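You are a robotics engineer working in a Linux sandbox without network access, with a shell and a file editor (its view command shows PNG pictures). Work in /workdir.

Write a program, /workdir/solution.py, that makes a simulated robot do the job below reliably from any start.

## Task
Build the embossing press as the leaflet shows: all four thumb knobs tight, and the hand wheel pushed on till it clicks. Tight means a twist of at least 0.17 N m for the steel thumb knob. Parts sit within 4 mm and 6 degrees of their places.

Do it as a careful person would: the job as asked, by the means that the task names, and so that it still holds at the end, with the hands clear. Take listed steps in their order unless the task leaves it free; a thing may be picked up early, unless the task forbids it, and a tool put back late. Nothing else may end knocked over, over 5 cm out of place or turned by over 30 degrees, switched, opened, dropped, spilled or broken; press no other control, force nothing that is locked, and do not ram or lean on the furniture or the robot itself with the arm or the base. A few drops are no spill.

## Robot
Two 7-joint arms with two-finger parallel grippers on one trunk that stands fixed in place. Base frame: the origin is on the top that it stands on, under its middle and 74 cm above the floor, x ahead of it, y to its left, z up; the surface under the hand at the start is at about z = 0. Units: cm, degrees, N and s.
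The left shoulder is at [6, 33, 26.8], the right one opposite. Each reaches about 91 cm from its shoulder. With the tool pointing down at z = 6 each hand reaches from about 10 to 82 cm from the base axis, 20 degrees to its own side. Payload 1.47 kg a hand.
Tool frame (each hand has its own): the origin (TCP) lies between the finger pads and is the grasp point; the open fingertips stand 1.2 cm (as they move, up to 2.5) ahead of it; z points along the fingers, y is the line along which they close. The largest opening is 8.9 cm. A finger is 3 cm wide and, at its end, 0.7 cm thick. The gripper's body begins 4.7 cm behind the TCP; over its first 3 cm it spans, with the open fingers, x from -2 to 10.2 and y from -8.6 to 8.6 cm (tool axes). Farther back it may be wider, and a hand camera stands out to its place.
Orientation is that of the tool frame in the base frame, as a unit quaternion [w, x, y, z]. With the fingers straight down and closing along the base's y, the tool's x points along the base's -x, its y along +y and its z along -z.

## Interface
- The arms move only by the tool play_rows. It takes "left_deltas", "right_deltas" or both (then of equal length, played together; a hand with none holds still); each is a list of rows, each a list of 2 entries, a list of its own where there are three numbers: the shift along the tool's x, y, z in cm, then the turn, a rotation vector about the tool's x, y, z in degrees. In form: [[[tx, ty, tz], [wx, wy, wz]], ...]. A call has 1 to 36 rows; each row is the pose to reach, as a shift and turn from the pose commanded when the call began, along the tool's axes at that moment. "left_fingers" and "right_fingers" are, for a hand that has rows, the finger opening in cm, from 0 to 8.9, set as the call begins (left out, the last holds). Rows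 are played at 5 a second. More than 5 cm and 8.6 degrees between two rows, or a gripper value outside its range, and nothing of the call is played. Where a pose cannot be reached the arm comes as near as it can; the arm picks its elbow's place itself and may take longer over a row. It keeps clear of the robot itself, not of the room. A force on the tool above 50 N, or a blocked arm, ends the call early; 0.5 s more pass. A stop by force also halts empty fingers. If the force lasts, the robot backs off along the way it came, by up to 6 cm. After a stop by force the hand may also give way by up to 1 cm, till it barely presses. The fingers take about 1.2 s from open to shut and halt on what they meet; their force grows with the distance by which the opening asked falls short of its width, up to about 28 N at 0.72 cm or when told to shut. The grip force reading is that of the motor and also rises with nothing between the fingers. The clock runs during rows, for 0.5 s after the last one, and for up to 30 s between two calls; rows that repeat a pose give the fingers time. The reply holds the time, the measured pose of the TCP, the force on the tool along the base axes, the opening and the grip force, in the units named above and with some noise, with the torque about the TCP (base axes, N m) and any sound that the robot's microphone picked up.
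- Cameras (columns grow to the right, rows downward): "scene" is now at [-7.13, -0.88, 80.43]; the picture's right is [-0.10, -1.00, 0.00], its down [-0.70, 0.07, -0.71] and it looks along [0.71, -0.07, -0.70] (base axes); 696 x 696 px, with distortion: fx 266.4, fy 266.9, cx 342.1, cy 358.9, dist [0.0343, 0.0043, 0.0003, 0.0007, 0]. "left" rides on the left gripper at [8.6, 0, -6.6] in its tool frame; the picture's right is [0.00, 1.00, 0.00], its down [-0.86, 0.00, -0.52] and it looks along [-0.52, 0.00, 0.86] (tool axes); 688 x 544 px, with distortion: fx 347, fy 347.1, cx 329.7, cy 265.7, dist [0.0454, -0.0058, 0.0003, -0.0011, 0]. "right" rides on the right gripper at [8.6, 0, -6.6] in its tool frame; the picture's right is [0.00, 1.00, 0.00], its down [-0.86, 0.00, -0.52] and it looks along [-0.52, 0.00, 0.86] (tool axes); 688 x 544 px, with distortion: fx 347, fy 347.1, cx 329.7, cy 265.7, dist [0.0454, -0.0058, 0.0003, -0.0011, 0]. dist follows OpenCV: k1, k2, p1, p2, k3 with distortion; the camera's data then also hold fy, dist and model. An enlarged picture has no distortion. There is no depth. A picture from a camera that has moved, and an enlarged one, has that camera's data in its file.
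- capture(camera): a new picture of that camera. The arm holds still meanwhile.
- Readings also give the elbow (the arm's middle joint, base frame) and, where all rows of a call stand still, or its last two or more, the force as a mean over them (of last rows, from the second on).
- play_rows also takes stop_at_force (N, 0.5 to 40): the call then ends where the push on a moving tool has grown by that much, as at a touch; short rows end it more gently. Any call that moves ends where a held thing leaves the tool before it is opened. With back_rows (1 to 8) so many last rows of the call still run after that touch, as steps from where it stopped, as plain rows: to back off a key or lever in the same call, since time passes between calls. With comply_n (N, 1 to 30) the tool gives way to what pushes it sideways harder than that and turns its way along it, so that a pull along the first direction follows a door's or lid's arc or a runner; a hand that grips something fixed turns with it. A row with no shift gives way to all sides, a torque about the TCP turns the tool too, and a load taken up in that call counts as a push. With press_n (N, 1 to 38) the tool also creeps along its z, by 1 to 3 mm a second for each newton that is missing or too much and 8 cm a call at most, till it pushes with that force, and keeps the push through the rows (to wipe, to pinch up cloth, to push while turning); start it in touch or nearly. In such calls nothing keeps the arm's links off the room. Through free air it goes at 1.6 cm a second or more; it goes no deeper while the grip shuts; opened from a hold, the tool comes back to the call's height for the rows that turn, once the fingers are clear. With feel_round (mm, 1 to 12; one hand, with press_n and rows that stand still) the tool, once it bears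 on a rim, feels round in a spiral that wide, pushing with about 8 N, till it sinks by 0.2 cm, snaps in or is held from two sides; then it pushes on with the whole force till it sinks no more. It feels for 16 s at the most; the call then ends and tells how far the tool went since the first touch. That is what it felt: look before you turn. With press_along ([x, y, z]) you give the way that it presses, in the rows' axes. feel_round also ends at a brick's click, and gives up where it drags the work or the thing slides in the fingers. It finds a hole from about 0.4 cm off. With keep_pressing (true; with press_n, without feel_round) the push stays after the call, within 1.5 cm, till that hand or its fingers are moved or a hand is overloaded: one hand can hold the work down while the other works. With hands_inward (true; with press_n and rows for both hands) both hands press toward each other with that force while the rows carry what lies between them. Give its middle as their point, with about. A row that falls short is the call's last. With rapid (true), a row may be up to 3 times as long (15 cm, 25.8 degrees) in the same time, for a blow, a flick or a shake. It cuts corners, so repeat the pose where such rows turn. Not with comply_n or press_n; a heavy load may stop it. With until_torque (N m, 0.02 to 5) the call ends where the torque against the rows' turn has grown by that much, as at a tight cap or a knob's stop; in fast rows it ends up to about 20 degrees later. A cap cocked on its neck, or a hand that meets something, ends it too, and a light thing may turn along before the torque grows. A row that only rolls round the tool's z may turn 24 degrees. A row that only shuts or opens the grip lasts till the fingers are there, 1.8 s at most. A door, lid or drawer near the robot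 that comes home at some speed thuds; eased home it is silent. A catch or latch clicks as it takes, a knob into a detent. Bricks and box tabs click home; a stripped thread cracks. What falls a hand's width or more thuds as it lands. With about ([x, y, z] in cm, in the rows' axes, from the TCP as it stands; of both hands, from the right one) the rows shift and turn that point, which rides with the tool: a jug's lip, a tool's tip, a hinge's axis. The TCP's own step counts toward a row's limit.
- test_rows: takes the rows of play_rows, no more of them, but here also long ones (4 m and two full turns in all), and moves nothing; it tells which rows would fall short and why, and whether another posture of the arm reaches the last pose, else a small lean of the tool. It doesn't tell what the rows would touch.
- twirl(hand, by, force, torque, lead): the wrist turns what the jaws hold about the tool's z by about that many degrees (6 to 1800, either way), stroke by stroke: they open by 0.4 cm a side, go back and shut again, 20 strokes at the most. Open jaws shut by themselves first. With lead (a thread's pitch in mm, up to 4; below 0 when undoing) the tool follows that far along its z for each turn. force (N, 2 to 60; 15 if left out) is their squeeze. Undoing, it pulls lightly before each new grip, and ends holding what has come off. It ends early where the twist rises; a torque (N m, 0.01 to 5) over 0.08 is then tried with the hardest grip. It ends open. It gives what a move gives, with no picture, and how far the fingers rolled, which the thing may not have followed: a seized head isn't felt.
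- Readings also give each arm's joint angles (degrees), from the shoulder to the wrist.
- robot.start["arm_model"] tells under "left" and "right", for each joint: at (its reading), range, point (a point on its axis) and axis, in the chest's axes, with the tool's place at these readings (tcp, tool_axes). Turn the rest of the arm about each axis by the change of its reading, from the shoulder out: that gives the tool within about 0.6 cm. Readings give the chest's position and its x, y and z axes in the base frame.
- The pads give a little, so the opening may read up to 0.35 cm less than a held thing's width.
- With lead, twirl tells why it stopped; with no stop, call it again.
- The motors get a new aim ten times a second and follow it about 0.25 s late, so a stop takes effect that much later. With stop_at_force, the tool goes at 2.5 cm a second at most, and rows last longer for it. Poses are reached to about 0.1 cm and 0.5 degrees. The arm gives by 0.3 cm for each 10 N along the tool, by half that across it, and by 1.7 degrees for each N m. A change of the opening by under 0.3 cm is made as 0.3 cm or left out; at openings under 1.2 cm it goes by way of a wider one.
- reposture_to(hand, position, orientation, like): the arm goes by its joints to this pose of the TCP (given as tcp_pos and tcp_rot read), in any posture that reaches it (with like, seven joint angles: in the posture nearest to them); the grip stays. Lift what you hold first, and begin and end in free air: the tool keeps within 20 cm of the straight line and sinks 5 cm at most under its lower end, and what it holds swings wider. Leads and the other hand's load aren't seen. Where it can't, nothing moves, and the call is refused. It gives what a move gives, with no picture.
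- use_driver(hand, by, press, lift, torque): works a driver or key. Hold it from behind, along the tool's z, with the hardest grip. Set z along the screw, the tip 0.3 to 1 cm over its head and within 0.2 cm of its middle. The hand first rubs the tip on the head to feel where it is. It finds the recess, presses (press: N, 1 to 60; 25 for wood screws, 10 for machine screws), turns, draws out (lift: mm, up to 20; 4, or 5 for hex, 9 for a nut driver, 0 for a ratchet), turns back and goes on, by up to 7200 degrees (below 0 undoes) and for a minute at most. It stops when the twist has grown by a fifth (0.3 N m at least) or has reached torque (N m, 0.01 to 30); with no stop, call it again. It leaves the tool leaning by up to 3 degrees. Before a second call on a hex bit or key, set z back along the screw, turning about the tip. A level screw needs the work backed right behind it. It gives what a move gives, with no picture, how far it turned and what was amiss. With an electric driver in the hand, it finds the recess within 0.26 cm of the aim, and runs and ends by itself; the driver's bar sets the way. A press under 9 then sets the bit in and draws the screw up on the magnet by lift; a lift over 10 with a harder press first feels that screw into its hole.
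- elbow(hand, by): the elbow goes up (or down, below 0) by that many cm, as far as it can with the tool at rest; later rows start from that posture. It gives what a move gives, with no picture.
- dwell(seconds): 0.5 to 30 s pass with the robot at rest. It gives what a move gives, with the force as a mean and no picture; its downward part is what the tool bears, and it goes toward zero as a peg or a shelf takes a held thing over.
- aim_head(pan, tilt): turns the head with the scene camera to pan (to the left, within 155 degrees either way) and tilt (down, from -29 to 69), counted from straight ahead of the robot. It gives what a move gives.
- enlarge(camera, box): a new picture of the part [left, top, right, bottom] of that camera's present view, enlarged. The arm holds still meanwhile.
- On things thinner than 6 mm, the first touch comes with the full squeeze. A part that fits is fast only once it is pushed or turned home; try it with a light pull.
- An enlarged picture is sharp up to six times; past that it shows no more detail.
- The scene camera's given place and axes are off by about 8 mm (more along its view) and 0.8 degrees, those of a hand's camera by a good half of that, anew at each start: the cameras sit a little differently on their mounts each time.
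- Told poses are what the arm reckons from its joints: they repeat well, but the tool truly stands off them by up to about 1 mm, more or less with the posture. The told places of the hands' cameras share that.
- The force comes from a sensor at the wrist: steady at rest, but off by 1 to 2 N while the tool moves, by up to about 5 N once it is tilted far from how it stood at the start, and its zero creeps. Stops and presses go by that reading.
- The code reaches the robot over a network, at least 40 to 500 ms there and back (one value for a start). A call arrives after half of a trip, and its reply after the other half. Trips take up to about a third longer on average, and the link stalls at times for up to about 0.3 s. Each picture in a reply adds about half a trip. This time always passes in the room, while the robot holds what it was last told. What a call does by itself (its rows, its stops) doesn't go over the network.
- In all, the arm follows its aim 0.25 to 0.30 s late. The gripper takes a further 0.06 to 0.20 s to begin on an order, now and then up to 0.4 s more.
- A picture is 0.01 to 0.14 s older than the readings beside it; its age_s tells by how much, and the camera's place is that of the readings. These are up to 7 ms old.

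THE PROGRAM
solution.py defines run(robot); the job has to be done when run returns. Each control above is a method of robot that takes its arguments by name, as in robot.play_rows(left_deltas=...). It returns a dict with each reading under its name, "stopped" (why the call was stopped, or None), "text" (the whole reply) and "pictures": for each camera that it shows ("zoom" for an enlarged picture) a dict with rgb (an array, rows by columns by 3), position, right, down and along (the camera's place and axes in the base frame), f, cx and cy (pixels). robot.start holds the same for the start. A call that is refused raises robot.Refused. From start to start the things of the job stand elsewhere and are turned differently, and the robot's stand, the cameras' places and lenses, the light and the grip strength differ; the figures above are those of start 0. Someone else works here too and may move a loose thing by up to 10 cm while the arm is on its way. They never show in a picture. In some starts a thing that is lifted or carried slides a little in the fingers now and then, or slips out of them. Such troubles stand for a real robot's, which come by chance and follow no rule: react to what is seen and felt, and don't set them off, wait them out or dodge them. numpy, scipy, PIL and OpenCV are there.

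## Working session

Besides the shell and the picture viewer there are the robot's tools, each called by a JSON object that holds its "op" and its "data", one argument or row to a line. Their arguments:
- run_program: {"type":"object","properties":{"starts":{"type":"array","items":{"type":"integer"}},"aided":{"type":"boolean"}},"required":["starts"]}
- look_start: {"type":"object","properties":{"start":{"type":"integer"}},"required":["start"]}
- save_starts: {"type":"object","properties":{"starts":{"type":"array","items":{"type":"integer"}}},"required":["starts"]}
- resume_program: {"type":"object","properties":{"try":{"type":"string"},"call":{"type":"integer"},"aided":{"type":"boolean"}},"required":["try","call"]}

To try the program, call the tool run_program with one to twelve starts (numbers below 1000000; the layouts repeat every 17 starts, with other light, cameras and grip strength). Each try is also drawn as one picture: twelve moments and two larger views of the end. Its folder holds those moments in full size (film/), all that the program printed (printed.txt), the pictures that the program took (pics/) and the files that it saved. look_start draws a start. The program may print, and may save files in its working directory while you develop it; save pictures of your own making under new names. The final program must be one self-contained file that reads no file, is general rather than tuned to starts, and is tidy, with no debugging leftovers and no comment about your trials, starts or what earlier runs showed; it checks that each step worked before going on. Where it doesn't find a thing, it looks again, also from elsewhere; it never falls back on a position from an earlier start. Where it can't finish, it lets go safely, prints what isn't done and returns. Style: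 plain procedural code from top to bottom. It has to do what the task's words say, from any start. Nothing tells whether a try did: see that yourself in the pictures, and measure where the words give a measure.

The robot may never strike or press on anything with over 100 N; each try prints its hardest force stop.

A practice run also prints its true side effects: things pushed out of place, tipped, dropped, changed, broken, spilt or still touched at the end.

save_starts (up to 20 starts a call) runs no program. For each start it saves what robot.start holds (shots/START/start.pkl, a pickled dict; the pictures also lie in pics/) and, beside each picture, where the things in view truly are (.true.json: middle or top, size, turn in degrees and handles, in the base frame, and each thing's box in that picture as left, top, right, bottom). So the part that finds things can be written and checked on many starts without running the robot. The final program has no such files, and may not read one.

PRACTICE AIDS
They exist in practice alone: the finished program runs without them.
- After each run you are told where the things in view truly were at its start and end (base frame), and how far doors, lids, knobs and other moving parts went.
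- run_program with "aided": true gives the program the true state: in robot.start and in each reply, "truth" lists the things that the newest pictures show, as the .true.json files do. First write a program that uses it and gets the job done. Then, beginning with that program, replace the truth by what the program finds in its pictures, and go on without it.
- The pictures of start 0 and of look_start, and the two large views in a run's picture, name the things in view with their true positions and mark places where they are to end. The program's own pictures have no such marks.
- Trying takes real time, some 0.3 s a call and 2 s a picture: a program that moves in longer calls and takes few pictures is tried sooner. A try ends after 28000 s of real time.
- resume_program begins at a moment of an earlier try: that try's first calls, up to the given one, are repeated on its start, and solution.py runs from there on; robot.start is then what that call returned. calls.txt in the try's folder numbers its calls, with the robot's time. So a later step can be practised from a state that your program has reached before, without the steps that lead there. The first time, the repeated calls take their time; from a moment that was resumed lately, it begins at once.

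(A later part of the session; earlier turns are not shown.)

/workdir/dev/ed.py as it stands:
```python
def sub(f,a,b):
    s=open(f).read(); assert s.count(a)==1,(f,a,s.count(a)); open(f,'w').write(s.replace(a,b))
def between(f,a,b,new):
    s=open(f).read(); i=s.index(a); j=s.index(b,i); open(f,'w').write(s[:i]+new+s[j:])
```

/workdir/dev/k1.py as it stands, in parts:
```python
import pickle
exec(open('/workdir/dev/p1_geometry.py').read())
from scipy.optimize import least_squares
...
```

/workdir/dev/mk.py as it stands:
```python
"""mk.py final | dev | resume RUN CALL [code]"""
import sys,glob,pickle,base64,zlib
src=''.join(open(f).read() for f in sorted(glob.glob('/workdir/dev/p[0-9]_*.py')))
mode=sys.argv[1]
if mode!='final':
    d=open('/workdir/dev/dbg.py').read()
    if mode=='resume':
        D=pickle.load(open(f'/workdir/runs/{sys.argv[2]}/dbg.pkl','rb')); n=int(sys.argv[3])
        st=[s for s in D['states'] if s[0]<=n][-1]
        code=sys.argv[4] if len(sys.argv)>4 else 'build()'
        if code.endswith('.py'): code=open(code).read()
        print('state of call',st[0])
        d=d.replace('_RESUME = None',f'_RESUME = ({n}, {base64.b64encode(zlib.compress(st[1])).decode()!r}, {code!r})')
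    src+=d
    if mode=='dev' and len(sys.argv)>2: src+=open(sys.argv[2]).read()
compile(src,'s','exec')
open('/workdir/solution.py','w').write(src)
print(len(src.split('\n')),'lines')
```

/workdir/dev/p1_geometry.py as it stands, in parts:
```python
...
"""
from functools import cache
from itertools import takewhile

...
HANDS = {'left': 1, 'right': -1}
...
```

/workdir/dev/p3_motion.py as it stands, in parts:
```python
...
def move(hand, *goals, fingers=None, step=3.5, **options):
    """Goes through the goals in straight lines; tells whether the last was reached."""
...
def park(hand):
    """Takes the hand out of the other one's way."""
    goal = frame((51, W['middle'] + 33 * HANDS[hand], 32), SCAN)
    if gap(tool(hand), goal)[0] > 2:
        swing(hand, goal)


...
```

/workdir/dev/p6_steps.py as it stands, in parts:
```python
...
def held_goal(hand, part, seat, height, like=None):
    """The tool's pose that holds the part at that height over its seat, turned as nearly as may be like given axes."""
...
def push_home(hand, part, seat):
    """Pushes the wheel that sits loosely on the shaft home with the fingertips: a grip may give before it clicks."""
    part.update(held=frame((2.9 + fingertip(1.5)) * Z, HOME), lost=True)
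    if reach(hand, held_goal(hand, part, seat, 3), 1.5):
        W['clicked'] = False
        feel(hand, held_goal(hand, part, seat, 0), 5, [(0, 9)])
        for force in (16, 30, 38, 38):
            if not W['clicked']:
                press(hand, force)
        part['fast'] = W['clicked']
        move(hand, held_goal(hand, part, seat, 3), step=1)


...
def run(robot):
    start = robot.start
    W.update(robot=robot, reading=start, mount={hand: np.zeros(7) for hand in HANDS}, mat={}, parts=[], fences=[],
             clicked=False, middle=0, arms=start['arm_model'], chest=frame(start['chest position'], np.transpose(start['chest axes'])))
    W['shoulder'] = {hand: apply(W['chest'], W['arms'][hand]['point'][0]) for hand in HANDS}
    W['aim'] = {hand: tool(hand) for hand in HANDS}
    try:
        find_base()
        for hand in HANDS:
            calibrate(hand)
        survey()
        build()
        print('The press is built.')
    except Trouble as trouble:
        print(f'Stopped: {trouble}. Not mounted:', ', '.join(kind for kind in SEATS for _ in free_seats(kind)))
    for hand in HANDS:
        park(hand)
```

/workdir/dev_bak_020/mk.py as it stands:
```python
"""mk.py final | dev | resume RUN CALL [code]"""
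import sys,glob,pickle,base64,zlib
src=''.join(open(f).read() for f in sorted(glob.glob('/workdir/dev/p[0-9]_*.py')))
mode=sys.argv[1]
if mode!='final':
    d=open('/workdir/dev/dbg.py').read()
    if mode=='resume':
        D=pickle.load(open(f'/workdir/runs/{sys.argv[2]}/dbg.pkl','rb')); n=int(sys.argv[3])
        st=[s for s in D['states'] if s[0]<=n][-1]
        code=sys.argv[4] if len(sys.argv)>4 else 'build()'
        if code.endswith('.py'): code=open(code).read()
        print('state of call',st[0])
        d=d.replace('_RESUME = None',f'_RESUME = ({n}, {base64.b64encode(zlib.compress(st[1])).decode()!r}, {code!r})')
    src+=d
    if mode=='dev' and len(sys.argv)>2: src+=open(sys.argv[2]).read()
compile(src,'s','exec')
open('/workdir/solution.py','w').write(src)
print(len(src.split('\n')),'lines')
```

{"op": "resume_program", "data": {
  "try": "021_start107",
  "call": 611,
  "aided": true
}}

```text
start 107: the program ran to its end; ended at 1736 s after 8 calls; force stops 0; side effects: none; picture: runs/022_start107/film.png
truly, at the start (base frame, cm): lower bearing block middle [55.0, -26.5, 2.8], turned 90.0 degrees; tall bearing block middle [55.0, -32.5, 3.2], turned 90.0 degrees; pressure block middle [55.0, -38.5, 2.1], turned 90.0 degrees; feed table middle [57.0, -15.5, 3.7], turned 90.0 degrees; lower bearing block middle [55.0, 10.5, 2.8], turned 90.0 degrees; tall bearing block middle [55.0, 16.5, 3.2], turned 90.0 degrees; pressure block middle [55.0, 22.5, 2.1], turned 90.0 degrees; feed table middle [57.0, -0.5, 3.7], turned 90.0 degrees; steel roller middle [44.1, -35.2, 3.9], turned 180.0 degrees; rubber roller middle [37.1, -34.4, 3.9], turned 180.0 degrees; press bridge middle [36.0, 15.5, 3.2], turned 90.0 degrees; gear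 guard middle [55.0, -44.5, 5.5], turned 90.0 degrees; steel thumb knob middle [45.5, 8.5, 2.4], turned 90.0 degrees; steel thumb knob middle [45.5, 14.1, 2.4], turned 90.0 degrees; steel thumb knob middle [45.5, 19.7, 2.4], turned 90.0 degrees; steel thumb knob middle [45.5, 25.3, 2.4], turned 90.0 degrees
truly, at the end (base frame, cm): lower bearing block middle [41.5, -14.7, 4.0], turned 90.0 degrees; tall bearing block middle [41.5, -14.6, 7.0], turned 90.0 degrees; pressure block middle [41.5, -14.6, 9.3], turned 90.0 degrees; feed table middle [36.9, -6.9, 4.9], turned 90.0 degrees; lower bearing block middle [41.6, 1.0, 4.0], turned 90.0 degrees; tall bearing block middle [41.6, 1.0, 7.0], turned 90.0 degrees; pressure block middle [41.5, 0.9, 9.3], turned 90.0 degrees; feed table middle [46.1, -6.9, 4.9], turned -90.0 degrees; steel roller middle [41.6, -7.4, 4.7], turned -180.0 degrees; rubber roller middle [41.6, -6.8, 8.1], turned -180.0 degrees; press bridge middle [41.6, -6.9, 11.6], turned 90.0 degrees; gear guard middle [41.5, -17.2, 6.7], turned 90.0 degrees; steel thumb knob middle [38.9, -14.6, 11.5], turned 121.0 degrees; steel thumb knob middle [44.1, -14.6, 11.5], turned 167.0 degrees; steel thumb knob middle [38.9, 1.0, 11.5], turned 176.0 degrees; steel thumb knob middle [44.1, 1.0, 11.5], turned -170.0 degrees
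_goal(hand, part, seat, 3), step=1)
    ~~~~^^^^^^^^^^^^^^^^^^^^^^^^^^^^^^^^^^^^^^^^^^^^^^
  File "solution.py", line 761, in move
    stopped = play(hand, poses[1:] + poses[-1:], fingers, **options)
  File "solution.py", line 748, in play
    stopped = act('play_rows', **options)['stopped']
              ~~~^^^^^^^^^^^^^^^^^^^^^^^^
  File "solution.py", line 1770, in act
    raise miss
  File "solution.py", line 1748, in act
    r = _act(name, **k)
  File "solution.py", line 695, in act
    raise Miss('the part slipped out of the fingers')
<run_path>.Miss: the part slipped out of the fingers

calls 619 real 34 cpu 2
```

```bash
cd /workdir; grep "#6" runs/022_start107/log.txt | sed -E 's/ like=\[[^]]*\]//; s/ orientation=\[[^]]*\]//; s/ M\[[^]]*\]//' | cut -c1-330
```

```text
    #612 t1720 l reposture_to position=[41.48, 6.02, 21.34] -> [41.49  6.06 21.4 ] rel[ -28.1  -16.2 -107.2] F[-0.7  0.3  0.2] w8.89 g0.1 j[  26   -4   -1  127   32   61 -102] el[ 9. 32. 56.] 
    #613 t1722 l reposture_to position=[41.41, 8.52, 21.69] -> [41.43  8.54 21.7 ] rel[-56.3 -32.3 -74.9] F[-0.7  0.4  0.1] w8.89 g0.1 j[  18   -3  -10  136   65   72 -112] el[10. 33. 56.] 
    #614 t1723 l reposture_to position=[41.35, 10.71, 22.0] -> [41.3  10.73 22.01] rel[-80.9 -46.7 -46.9] F[-1.3  0.6  0. ] w8.89 g0.0 j[  11    7  -16  145   87   94 -122] el[15. 33. 55.] 
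    #615 t1725 l  fingers=1.5 deltas=5 -> [41.35 10.7   8.07] rel[-80.8 -46.9 -46.2] F[-1.2  0.7  0.3] w1.5 g0.0 j[   8   35  -12  136   90   97 -141] el[27. 31. 48.] e[-0.   -0.01  0.  ]
    #616 t1730 l  force=5 deltas=20 -> [41.34  7.77  8.09] rel[-80.8 -46.9 -46.2] F[-1.   2.   0.8] w1.5 g0.2 j[  11   35  -10  137   94   95 -140] el[27. 30. 48.] e[-0.02  0.06  0.02]
    #617 t1732 l  n=16 deltas=3 -> [41.47  7.7   7.99] rel[-81.  -46.9 -46.5] F[-4.3 15.7  2.5] w1.5 g0.6 j[  11   35  -10  136   94   95 -140] el[27. 30. 48.] e[ 0.12 -0.02 -0.08]
    #618 t1734 l  n=30 deltas=3 -> [41.55  7.58  7.98] rel[-80.7 -46.9 -46.5] F[-7.3 30.2  7.3] w1.5 g8.8 j[  11   35   -9  136   94   95 -140] el[27. 30. 48.] e[ 0.17 -0.14 -0.07] | heard: snap
    #619 t1736 l  deltas=5 -> [41.27  8.87  8.08] rel[-80.9 -46.6 -46.8] F[-1.3  0.5  0.3] w1.5 g0.0 j[   9   35  -10  136   92   96 -140] el[27. 31. 48.] e[-0.08 -1.84  0.01] | stopped in row 4 (left hand): the held thing left the tool; the commanded pose is now the measured one
```

```bash
cd /workdir/dev; python3 - <<'E'
exec(open('ed.py').read())
sub('p6_steps.py',"move(hand, held_goal(hand, part, seat, 3), step=1)","move(hand, held_goal(hand, part, seat, 3), fingers=3, step=1)")
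sub('p6_steps.py','''    for hand in HANDS:
        park(hand)
''','''    for hand in HANDS:
        with suppress(Trouble):
            park(hand)
''')
sub('p1_geometry.py','from functools import cache\n','from contextlib import suppress\nfrom functools import cache\n')
E
python3 mk.py resume 021_start107 611
```

```text
state of call 611
1890 lines
```

{"op": "resume_program", "data": {
  "try": "021_start107",
  "call": 611,
  "aided": true
}}

```text
start 107: the program ran to its end; ended at 1761 s after 22 calls; force stops 0; side effects: none; picture: runs/023_start107/film.png
truly, at the start (base frame, cm): lower bearing block middle [55.0, -26.5, 2.8], turned 90.0 degrees; tall bearing block middle [55.0, -32.5, 3.2], turned 90.0 degrees; pressure block middle [55.0, -38.5, 2.1], turned 90.0 degrees; feed table middle [57.0, -15.5, 3.7], turned 90.0 degrees; lower bearing block middle [55.0, 10.5, 2.8], turned 90.0 degrees; tall bearing block middle [55.0, 16.5, 3.2], turned 90.0 degrees; pressure block middle [55.0, 22.5, 2.1], turned 90.0 degrees; feed table middle [57.0, -0.5, 3.7], turned 90.0 degrees; steel roller middle [44.1, -35.2, 3.9], turned 180.0 degrees; rubber roller middle [37.1, -34.4, 3.9], turned 180.0 degrees; press bridge middle [36.0, 15.5, 3.2], turned 90.0 degrees; gear guard middle [55.0, -44.5, 5.5], turned 90.0 degrees; steel thumb knob middle [45.5, 8.5, 2.4], turned 90.0 degrees; steel thumb knob middle [45.5, 14.1, 2.4], turned 90.0 degrees; steel thumb knob middle [45.5, 19.7, 2.4], turned 90.0 degrees; steel thumb knob middle [45.5, 25.3, 2.4], turned 90.0 degrees
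truly, at the end (base frame, cm): lower bearing block middle [41.5, -14.7, 4.0], turned 90.0 degrees; tall bearing block middle [41.5, -14.6, 7.0], turned 90.0 degrees; pressure block middle [41.5, -14.6, 9.3], turned 90.0 degrees; feed table middle [36.9, -6.9, 4.9], turned 90.0 degrees; lower bearing block middle [41.6, 1.0, 4.0], turned 90.0 degrees; tall bearing block middle [41.6, 1.0, 7.0], turned 90.0 degrees; pressure block middle [41.5, 0.9, 9.3], turned 90.0 degrees; feed table middle [46.1, -6.9, 4.9], turned -90.0 degrees; steel roller middle [41.6, -7.4, 4.7], turned -180.0 degrees; press bridge middle [41.6, -6.9, 11.6], turned 90.0 degrees; gear guard middle [41.5, -17.2, 6.7], turned 90.0 degrees; steel thumb knob middle [38.9, -14.6, 11.5], turned 121.0 degrees; steel thumb knob middle [44.1, -14.6, 11.5], turned 167.0 degrees; steel thumb knob middle [38.9, 1.0, 11.5], turned 176.0 degrees; steel thumb knob middle [44.1, 1.0, 11.5], turned -170.0 degrees; hand wheel middle [41.6, 3.7, 8.1], turned 0.0 degrees
calls 633 real 58 cpu 4
```

```bash
cd /workdir; grep -v "capture" runs/023_start107/log.txt | tail -n +8 | sed -E 's/ like=\[[^]]*\]//; s/ orientation=\[[^]]*\]//; s/ M\[[^]]*\]//' | cut -c1-230
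```

```text
    #617 t1731 l  n=16 deltas=3 -> [41.42  7.72  8.07] rel[-81.  -46.8 -46.7] F[-4.9 16.3  3.6] w1.61 g2.1 j[  11   35  -10  136   94   95 -140] el[27. 30. 48.] e[ 0.07 -0.   -0.  ]
    #618 t1733 l  n=30 deltas=3 -> [41.48  7.59  8.05] rel[-80.5 -47.  -46.6] F[-6.4 26.7  4.9] w1.4 g7.7 j[  11   35   -9  136   94   94 -140] el[27. 30. 48.] e[ 0.12 -0.13 -0.02] | heard: snap
    #619 t1736 l  fingers=3.0 deltas=5 -> [41.35  9.13  8.1 ] rel[-80.9 -46.5 -46.9] F[-1.   0.8  0.1] w2.97 g0.1 j[   9   35  -10  136   91   96 -140] el[27. 31. 48.] e[-0.   -1.58  0.03]
  < push_home None lost True seat None
> find hand wheel STATE 619
  #620 t1738 l  deltas=5 -> [41.27  9.17 21.98] rel[-80.8 -46.5 -46.9] F[-1.2  0.5  0. ] w2.97 g0.0 j[  10    7  -11  145   89   92 -122] el[15. 33. 55.] e[-0.08  0.04  0.01]
  #621 t1740 l reposture_to position=[40.68, 7.49, 21.63] -> [40.67  7.44 21.65] rel[-52.3 -36.6 -30.3] F[-0.9  0.5  0. ] w2.97 g0.2 j[ 19 -20   2 156  97  45 -91] el[ 1. 35. 56.] 
  #622 t1742 l reposture_to position=[40.09, 5.81, 21.29] -> [40.12  5.82 21.34] rel[-23.6 -26.3 -14.1] F[-0.7  0.5 -0.1] w2.97 g0.0 j[ 40 -22   0 156  26  13   1] el[ 1. 37. 56.] 
  #623 t1745 l reposture_to position=[39.6, 4.41, 21.0] -> [39.66  4.42 21.06] rel[ -0.1 -17.9  -0.1] F[-0.7  0.1  0.1] w2.97 g0.0 j[ 43 -12   2 138 -18  43  56] el[ 5. 34. 56.] 
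  #624 t1748 l  deltas=7 fingers=8.9 -> [39.65  4.44 21.03] rel[ -0.2 -17.8  -0.1] F[-0.7  0.1  0. ] w8.89 g0.1 j[ 43 -12   2 138 -18  43  56] el[ 5. 34. 56.] e[0.04 0.03 0.02]
  #626 t1751 l reposture_to position=[41.57, 4.41, 21.0] -> [41.65  4.43 20.99] rel[  0.1   0.1 100.2] F[-0.8  0.4  0.3] w8.89 g0.1 j[ 34  -1   4 121   0  60 139] el[10. 30. 56.] 
  #628 t1754 l reposture_to position=[41.57, 4.41, 21.0] -> [41.63  4.43 21.04] rel[ 0.2 -0.  20. ] F[-0.9  0.6  0.1] w8.89 g0.0 j[ 34  -1   5 121   0  60  59] el[10. 30. 56.] 
  #630 t1757 l reposture_to position=[41.57, 4.41, 21.0] -> [41.61  4.39 21.  ] rel[ -0.1   0.  -59.9] F[-0.8  0.5  0.3] w8.89 g0.0 j[ 34  -1   5 122   0  60 -21] el[10. 30. 56.] 
  #632 t1760 l reposture_to position=[41.57, 4.41, 21.0] -> [41.61  4.39 20.98] rel[  -0.   -0. -140.] F[-0.8  0.3  0.1] w8.89 g0.1 j[  34   -1    5  122    0   60 -101] el[10. 30. 56.] 
  > all_in_place 
  < all_in_place True ['hand wheel']
  search 625 hand wheel 0.14 [41.   3.7  1.5] [-0.  0. 27.]
  spot [625, 627, 629, 631, 633] hand wheel share 0.74 [41.5   2.26  8.14] r[-87.9   23.69  24.15] cpu 4
< find seat (0, 9.1, 5.37) [41.5   2.26  8.14] r[-87.9   23.69  24.15] tilt 90 err[-0.1   0.01  0.03] true yaw 0.0 tilt 90
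```

```bash
cd /workdir/dev; python3 mk.py dev
```

```text
1890 lines
```

{"op": "run_program", "data": {
  "starts": [103,101,106,110,111,112,113,114,115,116,117,118],
  "aided": true
}}

```text
start 103: the program ran to its end; ended at 1011 s after 326 calls; force stops 0; side effects: none; picture: runs/024_start103/film.png
truly, at the start (base frame, cm): lower bearing block middle [55.0, -26.5, 2.8], turned 90.0 degrees; tall bearing block middle [55.0, -32.5, 3.2], turned 90.0 degrees; pressure block middle [55.0, -38.5, 2.1], turned 90.0 degrees; feed table middle [57.0, -15.5, 3.7], turned 90.0 degrees; lower bearing block middle [55.0, 10.5, 2.8], turned 90.0 degrees; tall bearing block middle [55.0, 16.5, 3.2], turned 90.0 degrees; pressure block middle [55.0, 22.5, 2.1], turned 90.0 degrees; feed table middle [57.0, -0.5, 3.7], turned 90.0 degrees; steel roller middle [44.1, -35.2, 3.9], turned 180.0 degrees; rubber roller middle [37.1, -34.4, 3.9], turned 180.0 degrees; press bridge middle [36.0, 15.5, 3.2], turned 90.0 degrees; gear guard middle [55.0, -44.5, 5.5], turned 90.0 degrees; steel thumb knob middle [45.5, 8.5, 2.4], turned 90.0 degrees; steel thumb knob middle [45.5, 14.1, 2.4], turned 90.0 degrees; steel thumb knob middle [45.5, 19.7, 2.4], turned 90.0 degrees; steel thumb knob middle [45.5, 25.3, 2.4], turned 90.0 degrees
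truly, at the end (base frame, cm): lower bearing block middle [41.5, -14.6, 4.0], turned 90.0 degrees; tall bearing block middle [55.0, -32.5, 3.2], turned 90.0 degrees; pressure block middle [55.0, -38.5, 2.1], turned 90.0 degrees; feed table middle [57.0, -15.5, 3.7], turned 90.0 degrees; lower bearing block middle [41.6, 1.0, 4.0], turned 90.0 degrees; tall bearing block middle [55.0, 16.5, 3.2], turned 90.0 degrees; pressure block middle [55.0, 22.5, 2.1], turned 90.0 degrees; feed table middle [28.0, -6.2, 3.0], turned 86.0 degrees; steel roller middle [41.5, -7.5, 4.7], turned 180.0 degrees; rubber roller middle [37.1, -34.3, 3.9], turned 180.0 degrees; press bridge middle [36.0, 15.5, 3.2], turned 90.0 degrees; gear guard middle [55.0, -44.5, 5.5], turned 90.0 degrees; steel thumb knob middle [45.5, 8.5, 2.4], turned 90.0 degrees; steel thumb knob middle [45.5, 14.1, 2.4], turned 90.0 degrees; steel thumb knob middle [45.5, 19.7, 2.4], turned 90.0 degrees; steel thumb knob middle [45.5, 25.3, 2.4], turned 90.0 degrees
feed table: the part slipped out of the fingers
Stopped: the feed table was not found. Not mounted: feed table, feed table, tall block, tall block, rubber roller, pressure block, pressure block, bridge, thumb knob, thumb knob, thumb knob, thumb knob, gear guard, hand wheel
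calls 326 real 1422 cpu 499

start 101: the program ran to its end; ended at 1676 s after 737 calls; force stops 0; side effects: none; picture: runs/024_start101/film.png
truly, at the start (base frame, cm): lower bearing block middle [55.0, -16.5, 2.8], turned 90.0 degrees; tall bearing block middle [55.0, -22.5, 3.2], turned 90.0 degrees; pressure block middle [55.0, -28.5, 2.1], turned 90.0 degrees; feed table middle [57.0, -5.5, 3.7], turned 90.0 degrees; lower bearing block middle [55.0, 20.5, 2.8], turned 90.0 degrees; tall bearing block middle [55.0, 26.5, 3.2], turned 90.0 degrees; pressure block middle [55.0, 32.5, 2.1], turned 90.0 degrees; feed table middle [57.0, 9.5, 3.7], turned 90.0 degrees; steel roller middle [44.1, -25.2, 3.9], turned 180.0 degrees; rubber roller middle [37.1, -24.4, 3.9], turned 180.0 degrees; press bridge middle [36.0, 25.5, 3.2], turned 90.0 degrees; gear guard middle [55.0, -34.5, 5.5], turned 90.0 degrees; steel thumb knob middle [45.5, 18.5, 2.4], turned 90.0 degrees; steel thumb knob middle [45.5, 24.1, 2.4], turned 90.0 degrees; steel thumb knob middle [45.5, 29.7, 2.4], turned 90.0 degrees; steel thumb knob middle [45.5, 35.3, 2.4], turned 90.0 degrees
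truly, at the end (base frame, cm): lower bearing block middle [41.6, -4.6, 4.0], turned 90.0 degrees; tall bearing block middle [41.5, -4.6, 7.0], turned 90.0 degrees; pressure block middle [41.5, -4.6, 9.3], turned 90.0 degrees; feed table middle [36.9, 3.2, 4.9], turned 90.0 degrees; lower bearing block middle [41.6, 11.0, 4.0], turned 90.0 degrees; tall bearing block middle [41.6, 11.0, 7.0], turned 90.0 degrees; pressure block middle [41.5, 10.9, 9.3], turned 90.0 degrees; feed table middle [46.1, 3.1, 4.9], turned -89.0 degrees; steel roller middle [41.6, 2.5, 4.7], turned 180.0 degrees; press bridge middle [41.6, 3.1, 11.6], turned 90.0 degrees; gear guard middle [41.5, -7.3, 6.7], turned 90.0 degrees; steel thumb knob middle [38.9, -4.6, 11.5], turned 87.0 degrees; steel thumb knob middle [44.1, -4.6, 11.5], turned 128.0 degrees; steel thumb knob middle [38.9, 11.0, 11.5], turned -159.0 degrees; steel thumb knob middle [44.1, 11.0, 11.5], turned 153.0 degrees; hand wheel middle [41.6, 13.7, 8.1], turned 0.0 degrees
feed table: the part slipped out of the fingers
tall block: the part slipped out of the fingers
thumb knob: the part slipped out of the fingers
thumb knob: the part slipped out of the fingers
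The press is built.
calls 737 real 3287 cpu 115

start 106: the program ran to its end; ended at 1404 s after 636 calls; force stops 0; side effects: none; picture: runs/024_start106/film.png
truly, at the start (base frame, cm): lower bearing block middle [55.0, -26.5, 2.8], turned 90.0 degrees; tall bearing block middle [55.0, -32.5, 3.2], turned 90.0 degrees; pressure block middle [55.0, -38.5, 2.1], turned 90.0 degrees; feed table middle [57.0, -15.5, 3.7], turned 90.0 degrees; lower bearing block middle [55.0, 10.5, 2.8], turned 90.0 degrees; tall bearing block middle [55.0, 16.5, 3.2], turned 90.0 degrees; pressure block middle [55.0, 22.5, 2.1], turned 90.0 degrees; feed table middle [57.0, -0.5, 3.7], turned 90.0 degrees; steel roller middle [44.1, -35.2, 3.9], turned 180.0 degrees; rubber roller middle [37.1, -34.4, 3.9], turned 180.0 degrees; press bridge middle [36.0, 15.5, 3.2], turned 90.0 degrees; gear guard middle [55.0, -44.5, 5.5], turned 90.0 degrees; steel thumb knob middle [45.5, 8.5, 2.4], turned 90.0 degrees; steel thumb knob middle [45.5, 14.1, 2.4], turned 90.0 degrees; steel thumb knob middle [45.5, 19.7, 2.4], turned 90.0 degrees; steel thumb knob middle [45.5, 25.3, 2.4], turned 90.0 degrees
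truly, at the end (base frame, cm): lower bearing block middle [41.6, -14.5, 4.0], turned 90.0 degrees; tall bearing block middle [41.6, -14.6, 7.0], turned 90.0 degrees; pressure block middle [41.6, -14.6, 9.3], turned 90.0 degrees; feed table middle [46.0, -6.9, 4.9], turned 90.0 degrees; lower bearing block middle [41.5, 1.0, 4.0], turned 90.0 degrees; tall bearing block middle [41.6, 1.0, 7.0], turned 90.0 degrees; pressure block middle [41.6, 1.0, 9.3], turned 90.0 degrees; feed table middle [36.9, -6.8, 4.9], turned 90.0 degrees; steel roller middle [41.6, -7.4, 4.7], turned -180.0 degrees; press bridge middle [41.5, -6.8, 11.6], turned 90.0 degrees; gear guard middle [41.5, -17.2, 6.7], turned 90.0 degrees; steel thumb knob middle [38.9, -14.6, 11.5], turned 125.0 degrees; steel thumb knob middle [44.1, -14.6, 11.5], turned 130.0 degrees; steel thumb knob middle [38.9, 1.0, 11.5], turned -170.0 degrees; steel thumb knob middle [44.1, 1.0, 11.5], turned -172.0 degrees; hand wheel middle [41.6, 3.8, 8.1], turned 0.0 degrees
tall block: the part slipped out of the fingers
pressure block: the part slipped out of the fingers
The press is built.
calls 636 real 3030 cpu 67

start 110: the program ran to its end; ended at 1387 s after 609 calls; force stops 0; side effects: none; picture: runs/024_start110/film.png
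truly, at the start (base frame, cm): lower bearing block middle [55.0, -26.5, 2.8], turned 90.0 degrees; tall bearing block middle [55.0, -32.5, 3.2], turned 90.0 degrees; pressure block middle [55.0, -38.5, 2.1], turned 90.0 degrees; feed table middle [57.0, -15.5, 3.7], turned 90.0 degrees; lower bearing block middle [55.0, 10.5, 2.8], turned 90.0 degrees; tall bearing block middle [55.0, 16.5, 3.2], turned 90.0 degrees; pressure block middle [55.0, 22.5, 2.1], turned 90.0 degrees; feed table middle [57.0, -0.5, 3.7], turned 90.0 degrees; steel roller middle [44.1, -35.2, 3.9], turned 180.0 degrees; rubber roller middle [37.1, -34.4, 3.9], turned 180.0 degrees; press bridge middle [36.0, 15.5, 3.2], turned 90.0 degrees; gear guard middle [55.0, -44.5, 5.5], turned 90.0 degrees; steel thumb knob middle [45.5, 8.5, 2.4], turned 90.0 degrees; steel thumb knob middle [45.5, 14.1, 2.4], turned 90.0 degrees; steel thumb knob middle [45.5, 19.7, 2.4], turned 90.0 degrees; steel thumb knob middle [45.5, 25.3, 2.4], turned 90.0 degrees
truly, at the end (base frame, cm): lower bearing block middle [41.5, -14.6, 4.0], turned 90.0 degrees; tall bearing block middle [41.5, -14.6, 7.0], turned 90.0 degrees; pressure block middle [41.5, -14.6, 9.3], turned 90.0 degrees; feed table middle [46.1, -6.9, 4.9], turned 90.0 degrees; lower bearing block middle [41.6, 1.0, 4.0], turned 90.0 degrees; tall bearing block middle [41.6, 1.0, 7.0], turned 90.0 degrees; pressure block middle [41.5, 0.9, 9.3], turned 90.0 degrees; feed table middle [36.9, -6.9, 4.9], turned 90.0 degrees; steel roller middle [41.6, -7.3, 4.7], turned -180.0 degrees; press bridge middle [41.6, -6.9, 11.6], turned 90.0 degrees; gear guard middle [41.5, -17.2, 6.7], turned 90.0 degrees; steel thumb knob middle [38.9,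 -14.6, 11.5], turned 134.0 degrees; steel thumb knob middle [44.1, -14.6, 11.5], turned 170.0 degrees; steel thumb knob middle [38.9, 1.0, 11.5], turned 173.0 degrees; steel thumb knob middle [44.1, 1.0, 11.5], turned -174.0 degrees; hand wheel middle [41.6, 3.7, 8.1], turned 0.0 degrees
The press is built.
calls 609 real 2773 cpu 62

start 111: the program ran to its end; ended at 1400 s after 634 calls; force stops 0; side effects: none; picture: runs/024_start111/film.png
truly, at the start (base frame, cm): lower bearing block middle [55.0, -6.5, 2.8], turned 90.0 degrees; tall bearing block middle [55.0, -12.5, 3.2], turned 90.0 degrees; pressure block middle [55.0, -18.5, 2.1], turned 90.0 degrees; feed table middle [57.0, 4.5, 3.7], turned 90.0 degrees; lower bearing block middle [55.0, 30.5, 2.8], turned 90.0 degrees; tall bearing block middle [55.0, 36.5, 3.2], turned 90.0 degrees; pressure block middle [55.0, 42.5, 2.1], turned 90.0 degrees; feed table middle [57.0, 19.5, 3.7], turned 90.0 degrees; steel roller middle [44.1, -15.2, 3.9], turned 180.0 degrees; rubber roller middle [37.1, -14.4, 3.9], turned 180.0 degrees; press bridge middle [36.0, 35.5, 3.2], turned 90.0 degrees; gear guard middle [55.0, -24.5, 5.5], turned 90.0 degrees; steel thumb knob middle [45.5, 28.5, 2.4], turned 90.0 degrees; steel thumb knob middle [45.5, 34.1, 2.4], turned 90.0 degrees; steel thumb knob middle [45.5, 39.7, 2.4], turned 90.0 degrees; steel thumb knob middle [45.5, 45.3, 2.4], turned 90.0 degrees
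truly, at the end (base frame, cm): lower bearing block middle [41.6, 5.4, 4.0], turned 90.0 degrees; tall bearing block middle [41.5, 5.4, 7.0], turned 90.0 degrees; pressure block middle [41.6, 5.4, 9.3], turned 90.0 degrees; feed table middle [46.1, 13.1, 4.9], turned 90.0 degrees; lower bearing block middle [41.6, 20.9, 4.0], turned 90.0 degrees; tall bearing block middle [41.6, 21.0, 7.0], turned 90.0 degrees; pressure block middle [41.6, 21.1, 9.3], turned 90.0 degrees; feed table middle [36.9, 13.1, 4.9], turned 91.0 degrees; steel roller middle [41.6, 12.6, 4.7], turned -180.0 degrees; press bridge middle [41.5, 13.2, 11.6], turned 90.0 degrees; gear guard middle [41.5, 2.8, 6.7], turned 90.0 degrees; steel thumb knob middle [38.9, 5.4, 11.5], turned 124.0 degrees; steel thumb knob middle [44.1, 5.4, 11.5], turned -57.0 degrees; steel thumb knob middle [38.9, 21.0, 11.5], turned -149.0 degrees; steel thumb knob middle [44.1, 21.0, 11.5], turned 166.0 degrees; hand wheel middle [41.6, 23.8, 8.1], turned 0.0 degrees
thumb knob: the part slipped out of the fingers
The press is built.
calls 634 real 2838 cpu 66

start 112: the program ran to its end; ended at 1513 s after 567 calls; force stops 0; side effects: none; picture: runs/024_start112/film.png
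truly, at the start (base frame, cm): lower bearing block middle [55.0, -26.5, 2.8], turned 90.0 degrees; tall bearing block middle [55.0, -32.5, 3.2], turned 90.0 degrees; pressure block middle [55.0, -38.5, 2.1], turned 90.0 degrees; feed table middle [57.0, -15.5, 3.7], turned 90.0 degrees; lower bearing block middle [55.0, 10.5, 2.8], turned 90.0 degrees; tall bearing block middle [55.0, 16.5, 3.2], turned 90.0 degrees; pressure block middle [55.0, 22.5, 2.1], turned 90.0 degrees; feed table middle [57.0, -0.5, 3.7], turned 90.0 degrees; steel roller middle [44.1, -35.2, 3.9], turned 180.0 degrees; rubber roller middle [37.1, -34.4, 3.9], turned 180.0 degrees; press bridge middle [36.0, 15.5, 3.2], turned 90.0 degrees; gear guard middle [55.0, -44.5, 5.5], turned 90.0 degrees; steel thumb knob middle [45.5, 8.5, 2.4], turned 90.0 degrees; steel thumb knob middle [45.5, 14.1, 2.4], turned 90.0 degrees; steel thumb knob middle [45.5, 19.7, 2.4], turned 90.0 degrees; steel thumb knob middle [45.5, 25.3, 2.4], turned 90.0 degrees
truly, at the end (base frame, cm): lower bearing block middle [41.5, -14.6, 4.0], turned 90.0 degrees; tall bearing block middle [41.5, -14.6, 7.0], turned 90.0 degrees; pressure block middle [41.5, -14.6, 9.3], turned 90.0 degrees; feed table middle [46.0, -6.8, 4.9], turned 90.0 degrees; lower bearing block middle [41.5, 0.9, 4.0], turned 91.0 degrees; tall bearing block middle [41.5, 1.0, 7.0], turned 90.0 degrees; pressure block middle [41.5, 1.0, 9.3], turned 90.0 degrees; feed table middle [36.9, -6.9, 4.9], turned 90.0 degrees; steel roller middle [41.6, -7.5, 4.7], turned -180.0 degrees; press bridge middle [41.6, -6.9, 11.6], turned 90.0 degrees; gear guard middle [41.5, -17.2, 6.7], turned 90.0 degrees; steel thumb knob middle [38.9,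 -14.6, 11.5], turned 127.0 degrees; steel thumb knob middle [44.1, -14.6, 11.5], turned 124.0 degrees; steel thumb knob middle [38.9, 1.0, 11.5], turned -173.0 degrees; steel thumb knob middle [44.1, 1.0, 11.5], turned -179.0 degrees; hand wheel middle [41.6, 3.7, 8.1], turned 0.0 degrees
The press is built.
calls 567 real 2988 cpu 53

start 113: the program ran to its end; ended at 1483 s after 582 calls; force stops 0; side effects: none; picture: runs/024_start113/film.png
truly, at the start (base frame, cm): lower bearing block middle [55.0, -16.5, 2.8], turned 90.0 degrees; tall bearing block middle [55.0, -22.5, 3.2], turned 90.0 degrees; pressure block middle [55.0, -28.5, 2.1], turned 90.0 degrees; feed table middle [57.0, -5.5, 3.7], turned 90.0 degrees; lower bearing block middle [55.0, 20.5, 2.8], turned 90.0 degrees; tall bearing block middle [55.0, 26.5, 3.2], turned 90.0 degrees; pressure block middle [55.0, 32.5, 2.1], turned 90.0 degrees; feed table middle [57.0, 9.5, 3.7], turned 90.0 degrees; steel roller middle [44.1, -25.2, 3.9], turned 180.0 degrees; rubber roller middle [37.1, -24.4, 3.9], turned 180.0 degrees; press bridge middle [36.0, 25.5, 3.2], turned 90.0 degrees; gear guard middle [55.0, -34.5, 5.5], turned 90.0 degrees; steel thumb knob middle [45.5, 18.5, 2.4], turned 90.0 degrees; steel thumb knob middle [45.5, 24.1, 2.4], turned 90.0 degrees; steel thumb knob middle [45.5, 29.7, 2.4], turned 90.0 degrees; steel thumb knob middle [45.5, 35.3, 2.4], turned 90.0 degrees
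truly, at the end (base frame, cm): lower bearing block middle [41.5, -4.6, 4.0], turned 90.0 degrees; tall bearing block middle [41.5, -4.6, 7.0], turned 90.0 degrees; pressure block middle [41.5, -4.6, 9.3], turned 90.0 degrees; feed table middle [46.0, 3.2, 4.9], turned 89.0 degrees; lower bearing block middle [41.5, 11.0, 4.0], turned 90.0 degrees; tall bearing block middle [41.5, 11.0, 7.0], turned 90.0 degrees; pressure block middle [41.5, 10.9, 9.3], turned 90.0 degrees; feed table middle [36.9, 3.1, 4.9], turned 90.0 degrees; steel roller middle [41.5, 2.5, 4.7], turned 180.0 degrees; press bridge middle [41.5, 3.1, 11.6], turned 90.0 degrees; gear guard middle [41.5, -7.2, 6.7], turned 90.0 degrees; steel thumb knob middle [38.9, -4.6, 11.5], turned 133.0 degrees; steel thumb knob middle [44.1, -4.6, 11.5], turned -180.0 degrees; steel thumb knob middle [38.8, 11.0, 11.5], turned -165.0 degrees; steel thumb knob middle [44.0, 11.0, 11.5], turned 151.0 degrees; hand wheel middle [41.6, 13.7, 8.1], turned 0.0 degrees
The press is built.
calls 582 real 2888 cpu 57

start 114: the program ran to its end; ended at 1585 s after 566 calls; force stops 0; side effects: none; picture: runs/024_start114/film.png
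truly, at the start (base frame, cm): lower bearing block middle [55.0, -6.5, 2.8], turned 90.0 degrees; tall bearing block middle [55.0, -12.5, 3.2], turned 90.0 degrees; pressure block middle [55.0, -18.5, 2.1], turned 90.0 degrees; feed table middle [57.0, 4.5, 3.7], turned 90.0 degrees; lower bearing block middle [55.0, 30.5, 2.8], turned 90.0 degrees; tall bearing block middle [55.0, 36.5, 3.2], turned 90.0 degrees; pressure block middle [55.0, 42.5, 2.1], turned 90.0 degrees; feed table middle [57.0, 19.5, 3.7], turned 90.0 degrees; steel roller middle [44.1, -15.2, 3.9], turned 180.0 degrees; rubber roller middle [37.1, -14.4, 3.9], turned 180.0 degrees; press bridge middle [36.0, 35.5, 3.2], turned 90.0 degrees; gear guard middle [55.0, -24.5, 5.5], turned 90.0 degrees; steel thumb knob middle [45.5, 28.5, 2.4], turned 90.0 degrees; steel thumb knob middle [45.5, 34.1, 2.4], turned 90.0 degrees; steel thumb knob middle [45.5, 39.7, 2.4], turned 90.0 degrees; steel thumb knob middle [45.5, 45.3, 2.4], turned 90.0 degrees
truly, at the end (base frame, cm): lower bearing block middle [41.6, 5.4, 4.0], turned 90.0 degrees; tall bearing block middle [41.6, 5.4, 7.0], turned 90.0 degrees; pressure block middle [41.5, 5.4, 9.3], turned 91.0 degrees; feed table middle [46.1, 13.2, 4.9], turned 90.0 degrees; lower bearing block middle [41.4, 20.9, 4.0], turned 91.0 degrees; tall bearing block middle [41.5, 21.0, 7.0], turned 90.0 degrees; pressure block middle [41.5, 21.0, 9.3], turned 90.0 degrees; feed table middle [36.9, 13.1, 4.9], turned 90.0 degrees; steel roller middle [41.5, 12.5, 4.7], turned -179.0 degrees; press bridge middle [41.5, 13.2, 11.6], turned 90.0 degrees; gear guard middle [41.5, 2.8, 6.7], turned 90.0 degrees; steel thumb knob middle [38.9, 5.4, 11.5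], turned 144.0 degrees; steel thumb knob middle [44.1, 5.4, 11.5], turned 154.0 degrees; steel thumb knob middle [38.8, 21.0, 11.5], turned -148.0 degrees; steel thumb knob middle [44.0, 21.0, 11.5], turned -148.0 degrees; hand wheel middle [41.5, 23.7, 8.1], turned 0.0 degrees
The press is built.
calls 566 real 2953 cpu 52

start 115: the program ran to its end; ended at 1597 s after 647 calls; force stops 0; side effects: none; picture: runs/024_start115/film.png
truly, at the start (base frame, cm): lower bearing block middle [55.0, -16.5, 2.8], turned 90.0 degrees; tall bearing block middle [55.0, -22.5, 3.2], turned 90.0 degrees; pressure block middle [55.0, -28.5, 2.1], turned 90.0 degrees; feed table middle [57.0, -5.5, 3.7], turned 90.0 degrees; lower bearing block middle [55.0, 20.5, 2.8], turned 90.0 degrees; tall bearing block middle [55.0, 26.5, 3.2], turned 90.0 degrees; pressure block middle [55.0, 32.5, 2.1], turned 90.0 degrees; feed table middle [57.0, 9.5, 3.7], turned 90.0 degrees; steel roller middle [44.1, -25.2, 3.9], turned 180.0 degrees; rubber roller middle [37.1, -24.4, 3.9], turned 180.0 degrees; press bridge middle [36.0, 25.5, 3.2], turned 90.0 degrees; gear guard middle [55.0, -34.5, 5.5], turned 90.0 degrees; steel thumb knob middle [45.5, 18.5, 2.4], turned 90.0 degrees; steel thumb knob middle [45.5, 24.1, 2.4], turned 90.0 degrees; steel thumb knob middle [45.5, 29.7, 2.4], turned 90.0 degrees; steel thumb knob middle [45.5, 35.3, 2.4], turned 90.0 degrees
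truly, at the end (base frame, cm): lower bearing block middle [41.5, -4.6, 4.0], turned 90.0 degrees; tall bearing block middle [41.5, -4.6, 7.0], turned 90.0 degrees; pressure block middle [41.5, -4.6, 9.3], turned 90.0 degrees; feed table middle [36.9, 3.3, 4.9], turned 90.0 degrees; lower bearing block middle [41.5, 10.9, 4.0], turned 90.0 degrees; tall bearing block middle [41.5, 11.0, 7.0], turned 90.0 degrees; pressure block middle [41.5, 11.0, 9.3], turned 90.0 degrees; feed table middle [46.0, 3.2, 4.9], turned 90.0 degrees; steel roller middle [41.5, 2.5, 4.7], turned -180.0 degrees; press bridge middle [41.6, 3.2, 11.6], turned 90.0 degrees; gear guard middle [41.5, -7.2, 6.7], turned 90.0 degrees; steel thumb knob middle [38.9, -4.6, 11.5], turned 138.0 degrees; steel thumb knob middle [44.1, -4.6, 11.5], turned 136.0 degrees; steel thumb knob middle [38.9, 11.0, 11.5], turned -161.0 degrees; steel thumb knob middle [44.1, 11.0, 11.5], turned -159.0 degrees; hand wheel middle [41.6, 13.7, 8.1], turned 0.0 degrees
feed table: the part slipped out of the fingers
thumb knob: the part slipped out of the fingers
gear guard: the part slipped out of the fingers
The press is built.
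calls 647 real 3051 cpu 70

start 116: the program ran to its end; ended at 1442 s after 632 calls; force stops 0; side effects: none; picture: runs/024_start116/film.png
truly, at the start (base frame, cm): lower bearing block middle [55.0, -26.5, 2.8], turned 90.0 degrees; tall bearing block middle [55.0, -32.5, 3.2], turned 90.0 degrees; pressure block middle [55.0, -38.5, 2.1], turned 90.0 degrees; feed table middle [57.0, -15.5, 3.7], turned 90.0 degrees; lower bearing block middle [55.0, 10.5, 2.8], turned 90.0 degrees; tall bearing block middle [55.0, 16.5, 3.2], turned 90.0 degrees; pressure block middle [55.0, 22.5, 2.1], turned 90.0 degrees; feed table middle [57.0, -0.5, 3.7], turned 90.0 degrees; steel roller middle [44.1, -35.2, 3.9], turned 180.0 degrees; rubber roller middle [37.1, -34.4, 3.9], turned 180.0 degrees; press bridge middle [36.0, 15.5, 3.2], turned 90.0 degrees; gear guard middle [55.0, -44.5, 5.5], turned 90.0 degrees; steel thumb knob middle [45.5, 8.5, 2.4], turned 90.0 degrees; steel thumb knob middle [45.5, 14.1, 2.4], turned 90.0 degrees; steel thumb knob middle [45.5, 19.7, 2.4], turned 90.0 degrees; steel thumb knob middle [45.5, 25.3, 2.4], turned 90.0 degrees
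truly, at the end (base frame, cm): lower bearing block middle [41.5, -14.6, 4.0], turned 90.0 degrees; tall bearing block middle [41.5, -14.6, 7.0], turned 90.0 degrees; pressure block middle [41.5, -14.6, 9.3], turned 90.0 degrees; feed table middle [46.1, -6.8, 4.9], turned 90.0 degrees; lower bearing block middle [41.5, 1.0, 4.0], turned 90.0 degrees; tall bearing block middle [41.5, 1.0, 7.0], turned 90.0 degrees; pressure block middle [41.4, 1.0, 9.3], turned 90.0 degrees; feed table middle [36.8, -6.8, 4.9], turned 90.0 degrees; steel roller middle [41.5, -7.5, 4.7], turned -180.0 degrees; press bridge middle [41.6, -6.8, 11.6], turned 90.0 degrees; gear guard middle [41.6, -17.2, 6.7], turned 90.0 degrees; steel thumb knob middle [38.9, -14.6, 11.5], turned 130.0 degrees; steel thumb knob middle [44.1, -14.6, 11.5], turned 165.0 degrees; steel thumb knob middle [38.9, 1.0, 11.5], turned -171.0 degrees; steel thumb knob middle [44.1, 1.0, 11.5], turned 136.0 degrees; hand wheel middle [41.6, 3.7, 8.1], turned 0.0 degrees
The press is built.
calls 632 real 3059 cpu 67

start 117: the program ran to its end; ended at 1390 s after 609 calls; force stops 0; side effects: none; picture: runs/024_start117/film.png
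truly, at the start (base frame, cm): lower bearing block middle [55.0, -26.5, 2.8], turned 90.0 degrees; tall bearing block middle [55.0, -32.5, 3.2], turned 90.0 degrees; pressure block middle [55.0, -38.5, 2.1], turned 90.0 degrees; feed table middle [57.0, -15.5, 3.7], turned 90.0 degrees; lower bearing block middle [55.0, 10.5, 2.8], turned 90.0 degrees; tall bearing block middle [55.0, 16.5, 3.2], turned 90.0 degrees; pressure block middle [55.0, 22.5, 2.1], turned 90.0 degrees; feed table middle [57.0, -0.5, 3.7], turned 90.0 degrees; steel roller middle [44.1, -35.2, 3.9], turned 180.0 degrees; rubber roller middle [37.1, -34.4, 3.9], turned 180.0 degrees; press bridge middle [36.0, 15.5, 3.2], turned 90.0 degrees; gear guard middle [55.0, -44.5, 5.5], turned 90.0 degrees; steel thumb knob middle [45.5, 8.5, 2.4], turned 90.0 degrees; steel thumb knob middle [45.5, 14.1, 2.4], turned 90.0 degrees; steel thumb knob middle [45.5, 19.7, 2.4], turned 90.0 degrees; steel thumb knob middle [45.5, 25.3, 2.4], turned 90.0 degrees
truly, at the end (base frame, cm): lower bearing block middle [41.5, -14.7, 4.0], turned 90.0 degrees; tall bearing block middle [41.6, -14.6, 7.0], turned 90.0 degrees; pressure block middle [41.5, -14.5, 9.3], turned 90.0 degrees; feed table middle [46.1, -6.8, 4.9], turned 91.0 degrees; lower bearing block middle [41.5, 1.0, 4.0], turned 90.0 degrees; tall bearing block middle [41.5, 0.9, 7.0], turned 90.0 degrees; pressure block middle [41.6, 1.0, 9.3], turned 90.0 degrees; feed table middle [36.9, -6.9, 4.9], turned 90.0 degrees; steel roller middle [41.5, -7.5, 4.7], turned -180.0 degrees; press bridge middle [41.5, -6.9, 11.6], turned 90.0 degrees; gear guard middle [41.5, -17.2, 6.7], turned 90.0 degrees; steel thumb knob middle [38.9,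 -14.6, 11.5], turned 124.0 degrees; steel thumb knob middle [44.1, -14.6, 11.5], turned 136.0 degrees; steel thumb knob middle [38.9, 1.0, 11.5], turned -172.0 degrees; steel thumb knob middle [44.1, 1.0, 11.5], turned 126.0 degrees; hand wheel middle [41.6, 3.8, 8.1], turned 0.0 degrees
The press is built.
calls 609 real 3051 cpu 63

start 118: the program ran to its end; ended at 1585 s after 649 calls; force stops 0; side effects: none; picture: runs/024_start118/film.png
truly, at the start (base frame, cm): lower bearing block middle [55.0, -16.5, 2.8], turned 90.0 degrees; tall bearing block middle [55.0, -22.5, 3.2], turned 90.0 degrees; pressure block middle [55.0, -28.5, 2.1], turned 90.0 degrees; feed table middle [57.0, -5.5, 3.7], turned 90.0 degrees; lower bearing block middle [55.0, 20.5, 2.8], turned 90.0 degrees; tall bearing block middle [55.0, 26.5, 3.2], turned 90.0 degrees; pressure block middle [55.0, 32.5, 2.1], turned 90.0 degrees; feed table middle [57.0, 9.5, 3.7], turned 90.0 degrees; steel roller middle [44.1, -25.2, 3.9], turned 180.0 degrees; rubber roller middle [37.1, -24.4, 3.9], turned 180.0 degrees; press bridge middle [36.0, 25.5, 3.2], turned 90.0 degrees; gear guard middle [55.0, -34.5, 5.5], turned 90.0 degrees; steel thumb knob middle [45.5, 18.5, 2.4], turned 90.0 degrees; steel thumb knob middle [45.5, 24.1, 2.4], turned 90.0 degrees; steel thumb knob middle [45.5, 29.7, 2.4], turned 90.0 degrees; steel thumb knob middle [45.5, 35.3, 2.4], turned 90.0 degrees
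truly, at the end (base frame, cm): lower bearing block middle [41.5, -4.6, 4.0], turned 90.0 degrees; tall bearing block middle [41.5, -4.6, 7.0], turned 90.0 degrees; pressure block middle [41.4, -4.6, 9.3], turned 90.0 degrees; feed table middle [46.1, 3.2, 4.9], turned 90.0 degrees; lower bearing block middle [41.5, 11.1, 4.0], turned 90.0 degrees; tall bearing block middle [41.5, 11.0, 7.0], turned 90.0 degrees; pressure block middle [41.5, 11.1, 9.3], turned 90.0 degrees; feed table middle [36.9, 3.1, 4.9], turned 90.0 degrees; steel roller middle [41.5, 2.6, 4.7], turned -180.0 degrees; press bridge middle [41.5, 3.1, 11.6], turned 90.0 degrees; gear guard middle [41.5, -7.2, 6.7], turned 90.0 degrees; steel thumb knob middle [38.9, -4.6, 11.5], turned 131.0 degrees; steel thumb knob middle [44.1, -4.6, 11.5], turned -179.0 degrees; steel thumb knob middle [38.9, 11.0, 11.5], turned -166.0 degrees; steel thumb knob middle [44.1, 11.0, 11.5], turned 149.0 degrees; hand wheel middle [41.6, 13.7, 8.1], turned 0.0 degrees
tall block: the part slipped out of the fingers
gear guard: the part slipped out of the fingers
The press is built.
calls 649 real 2942 cpu 71
```

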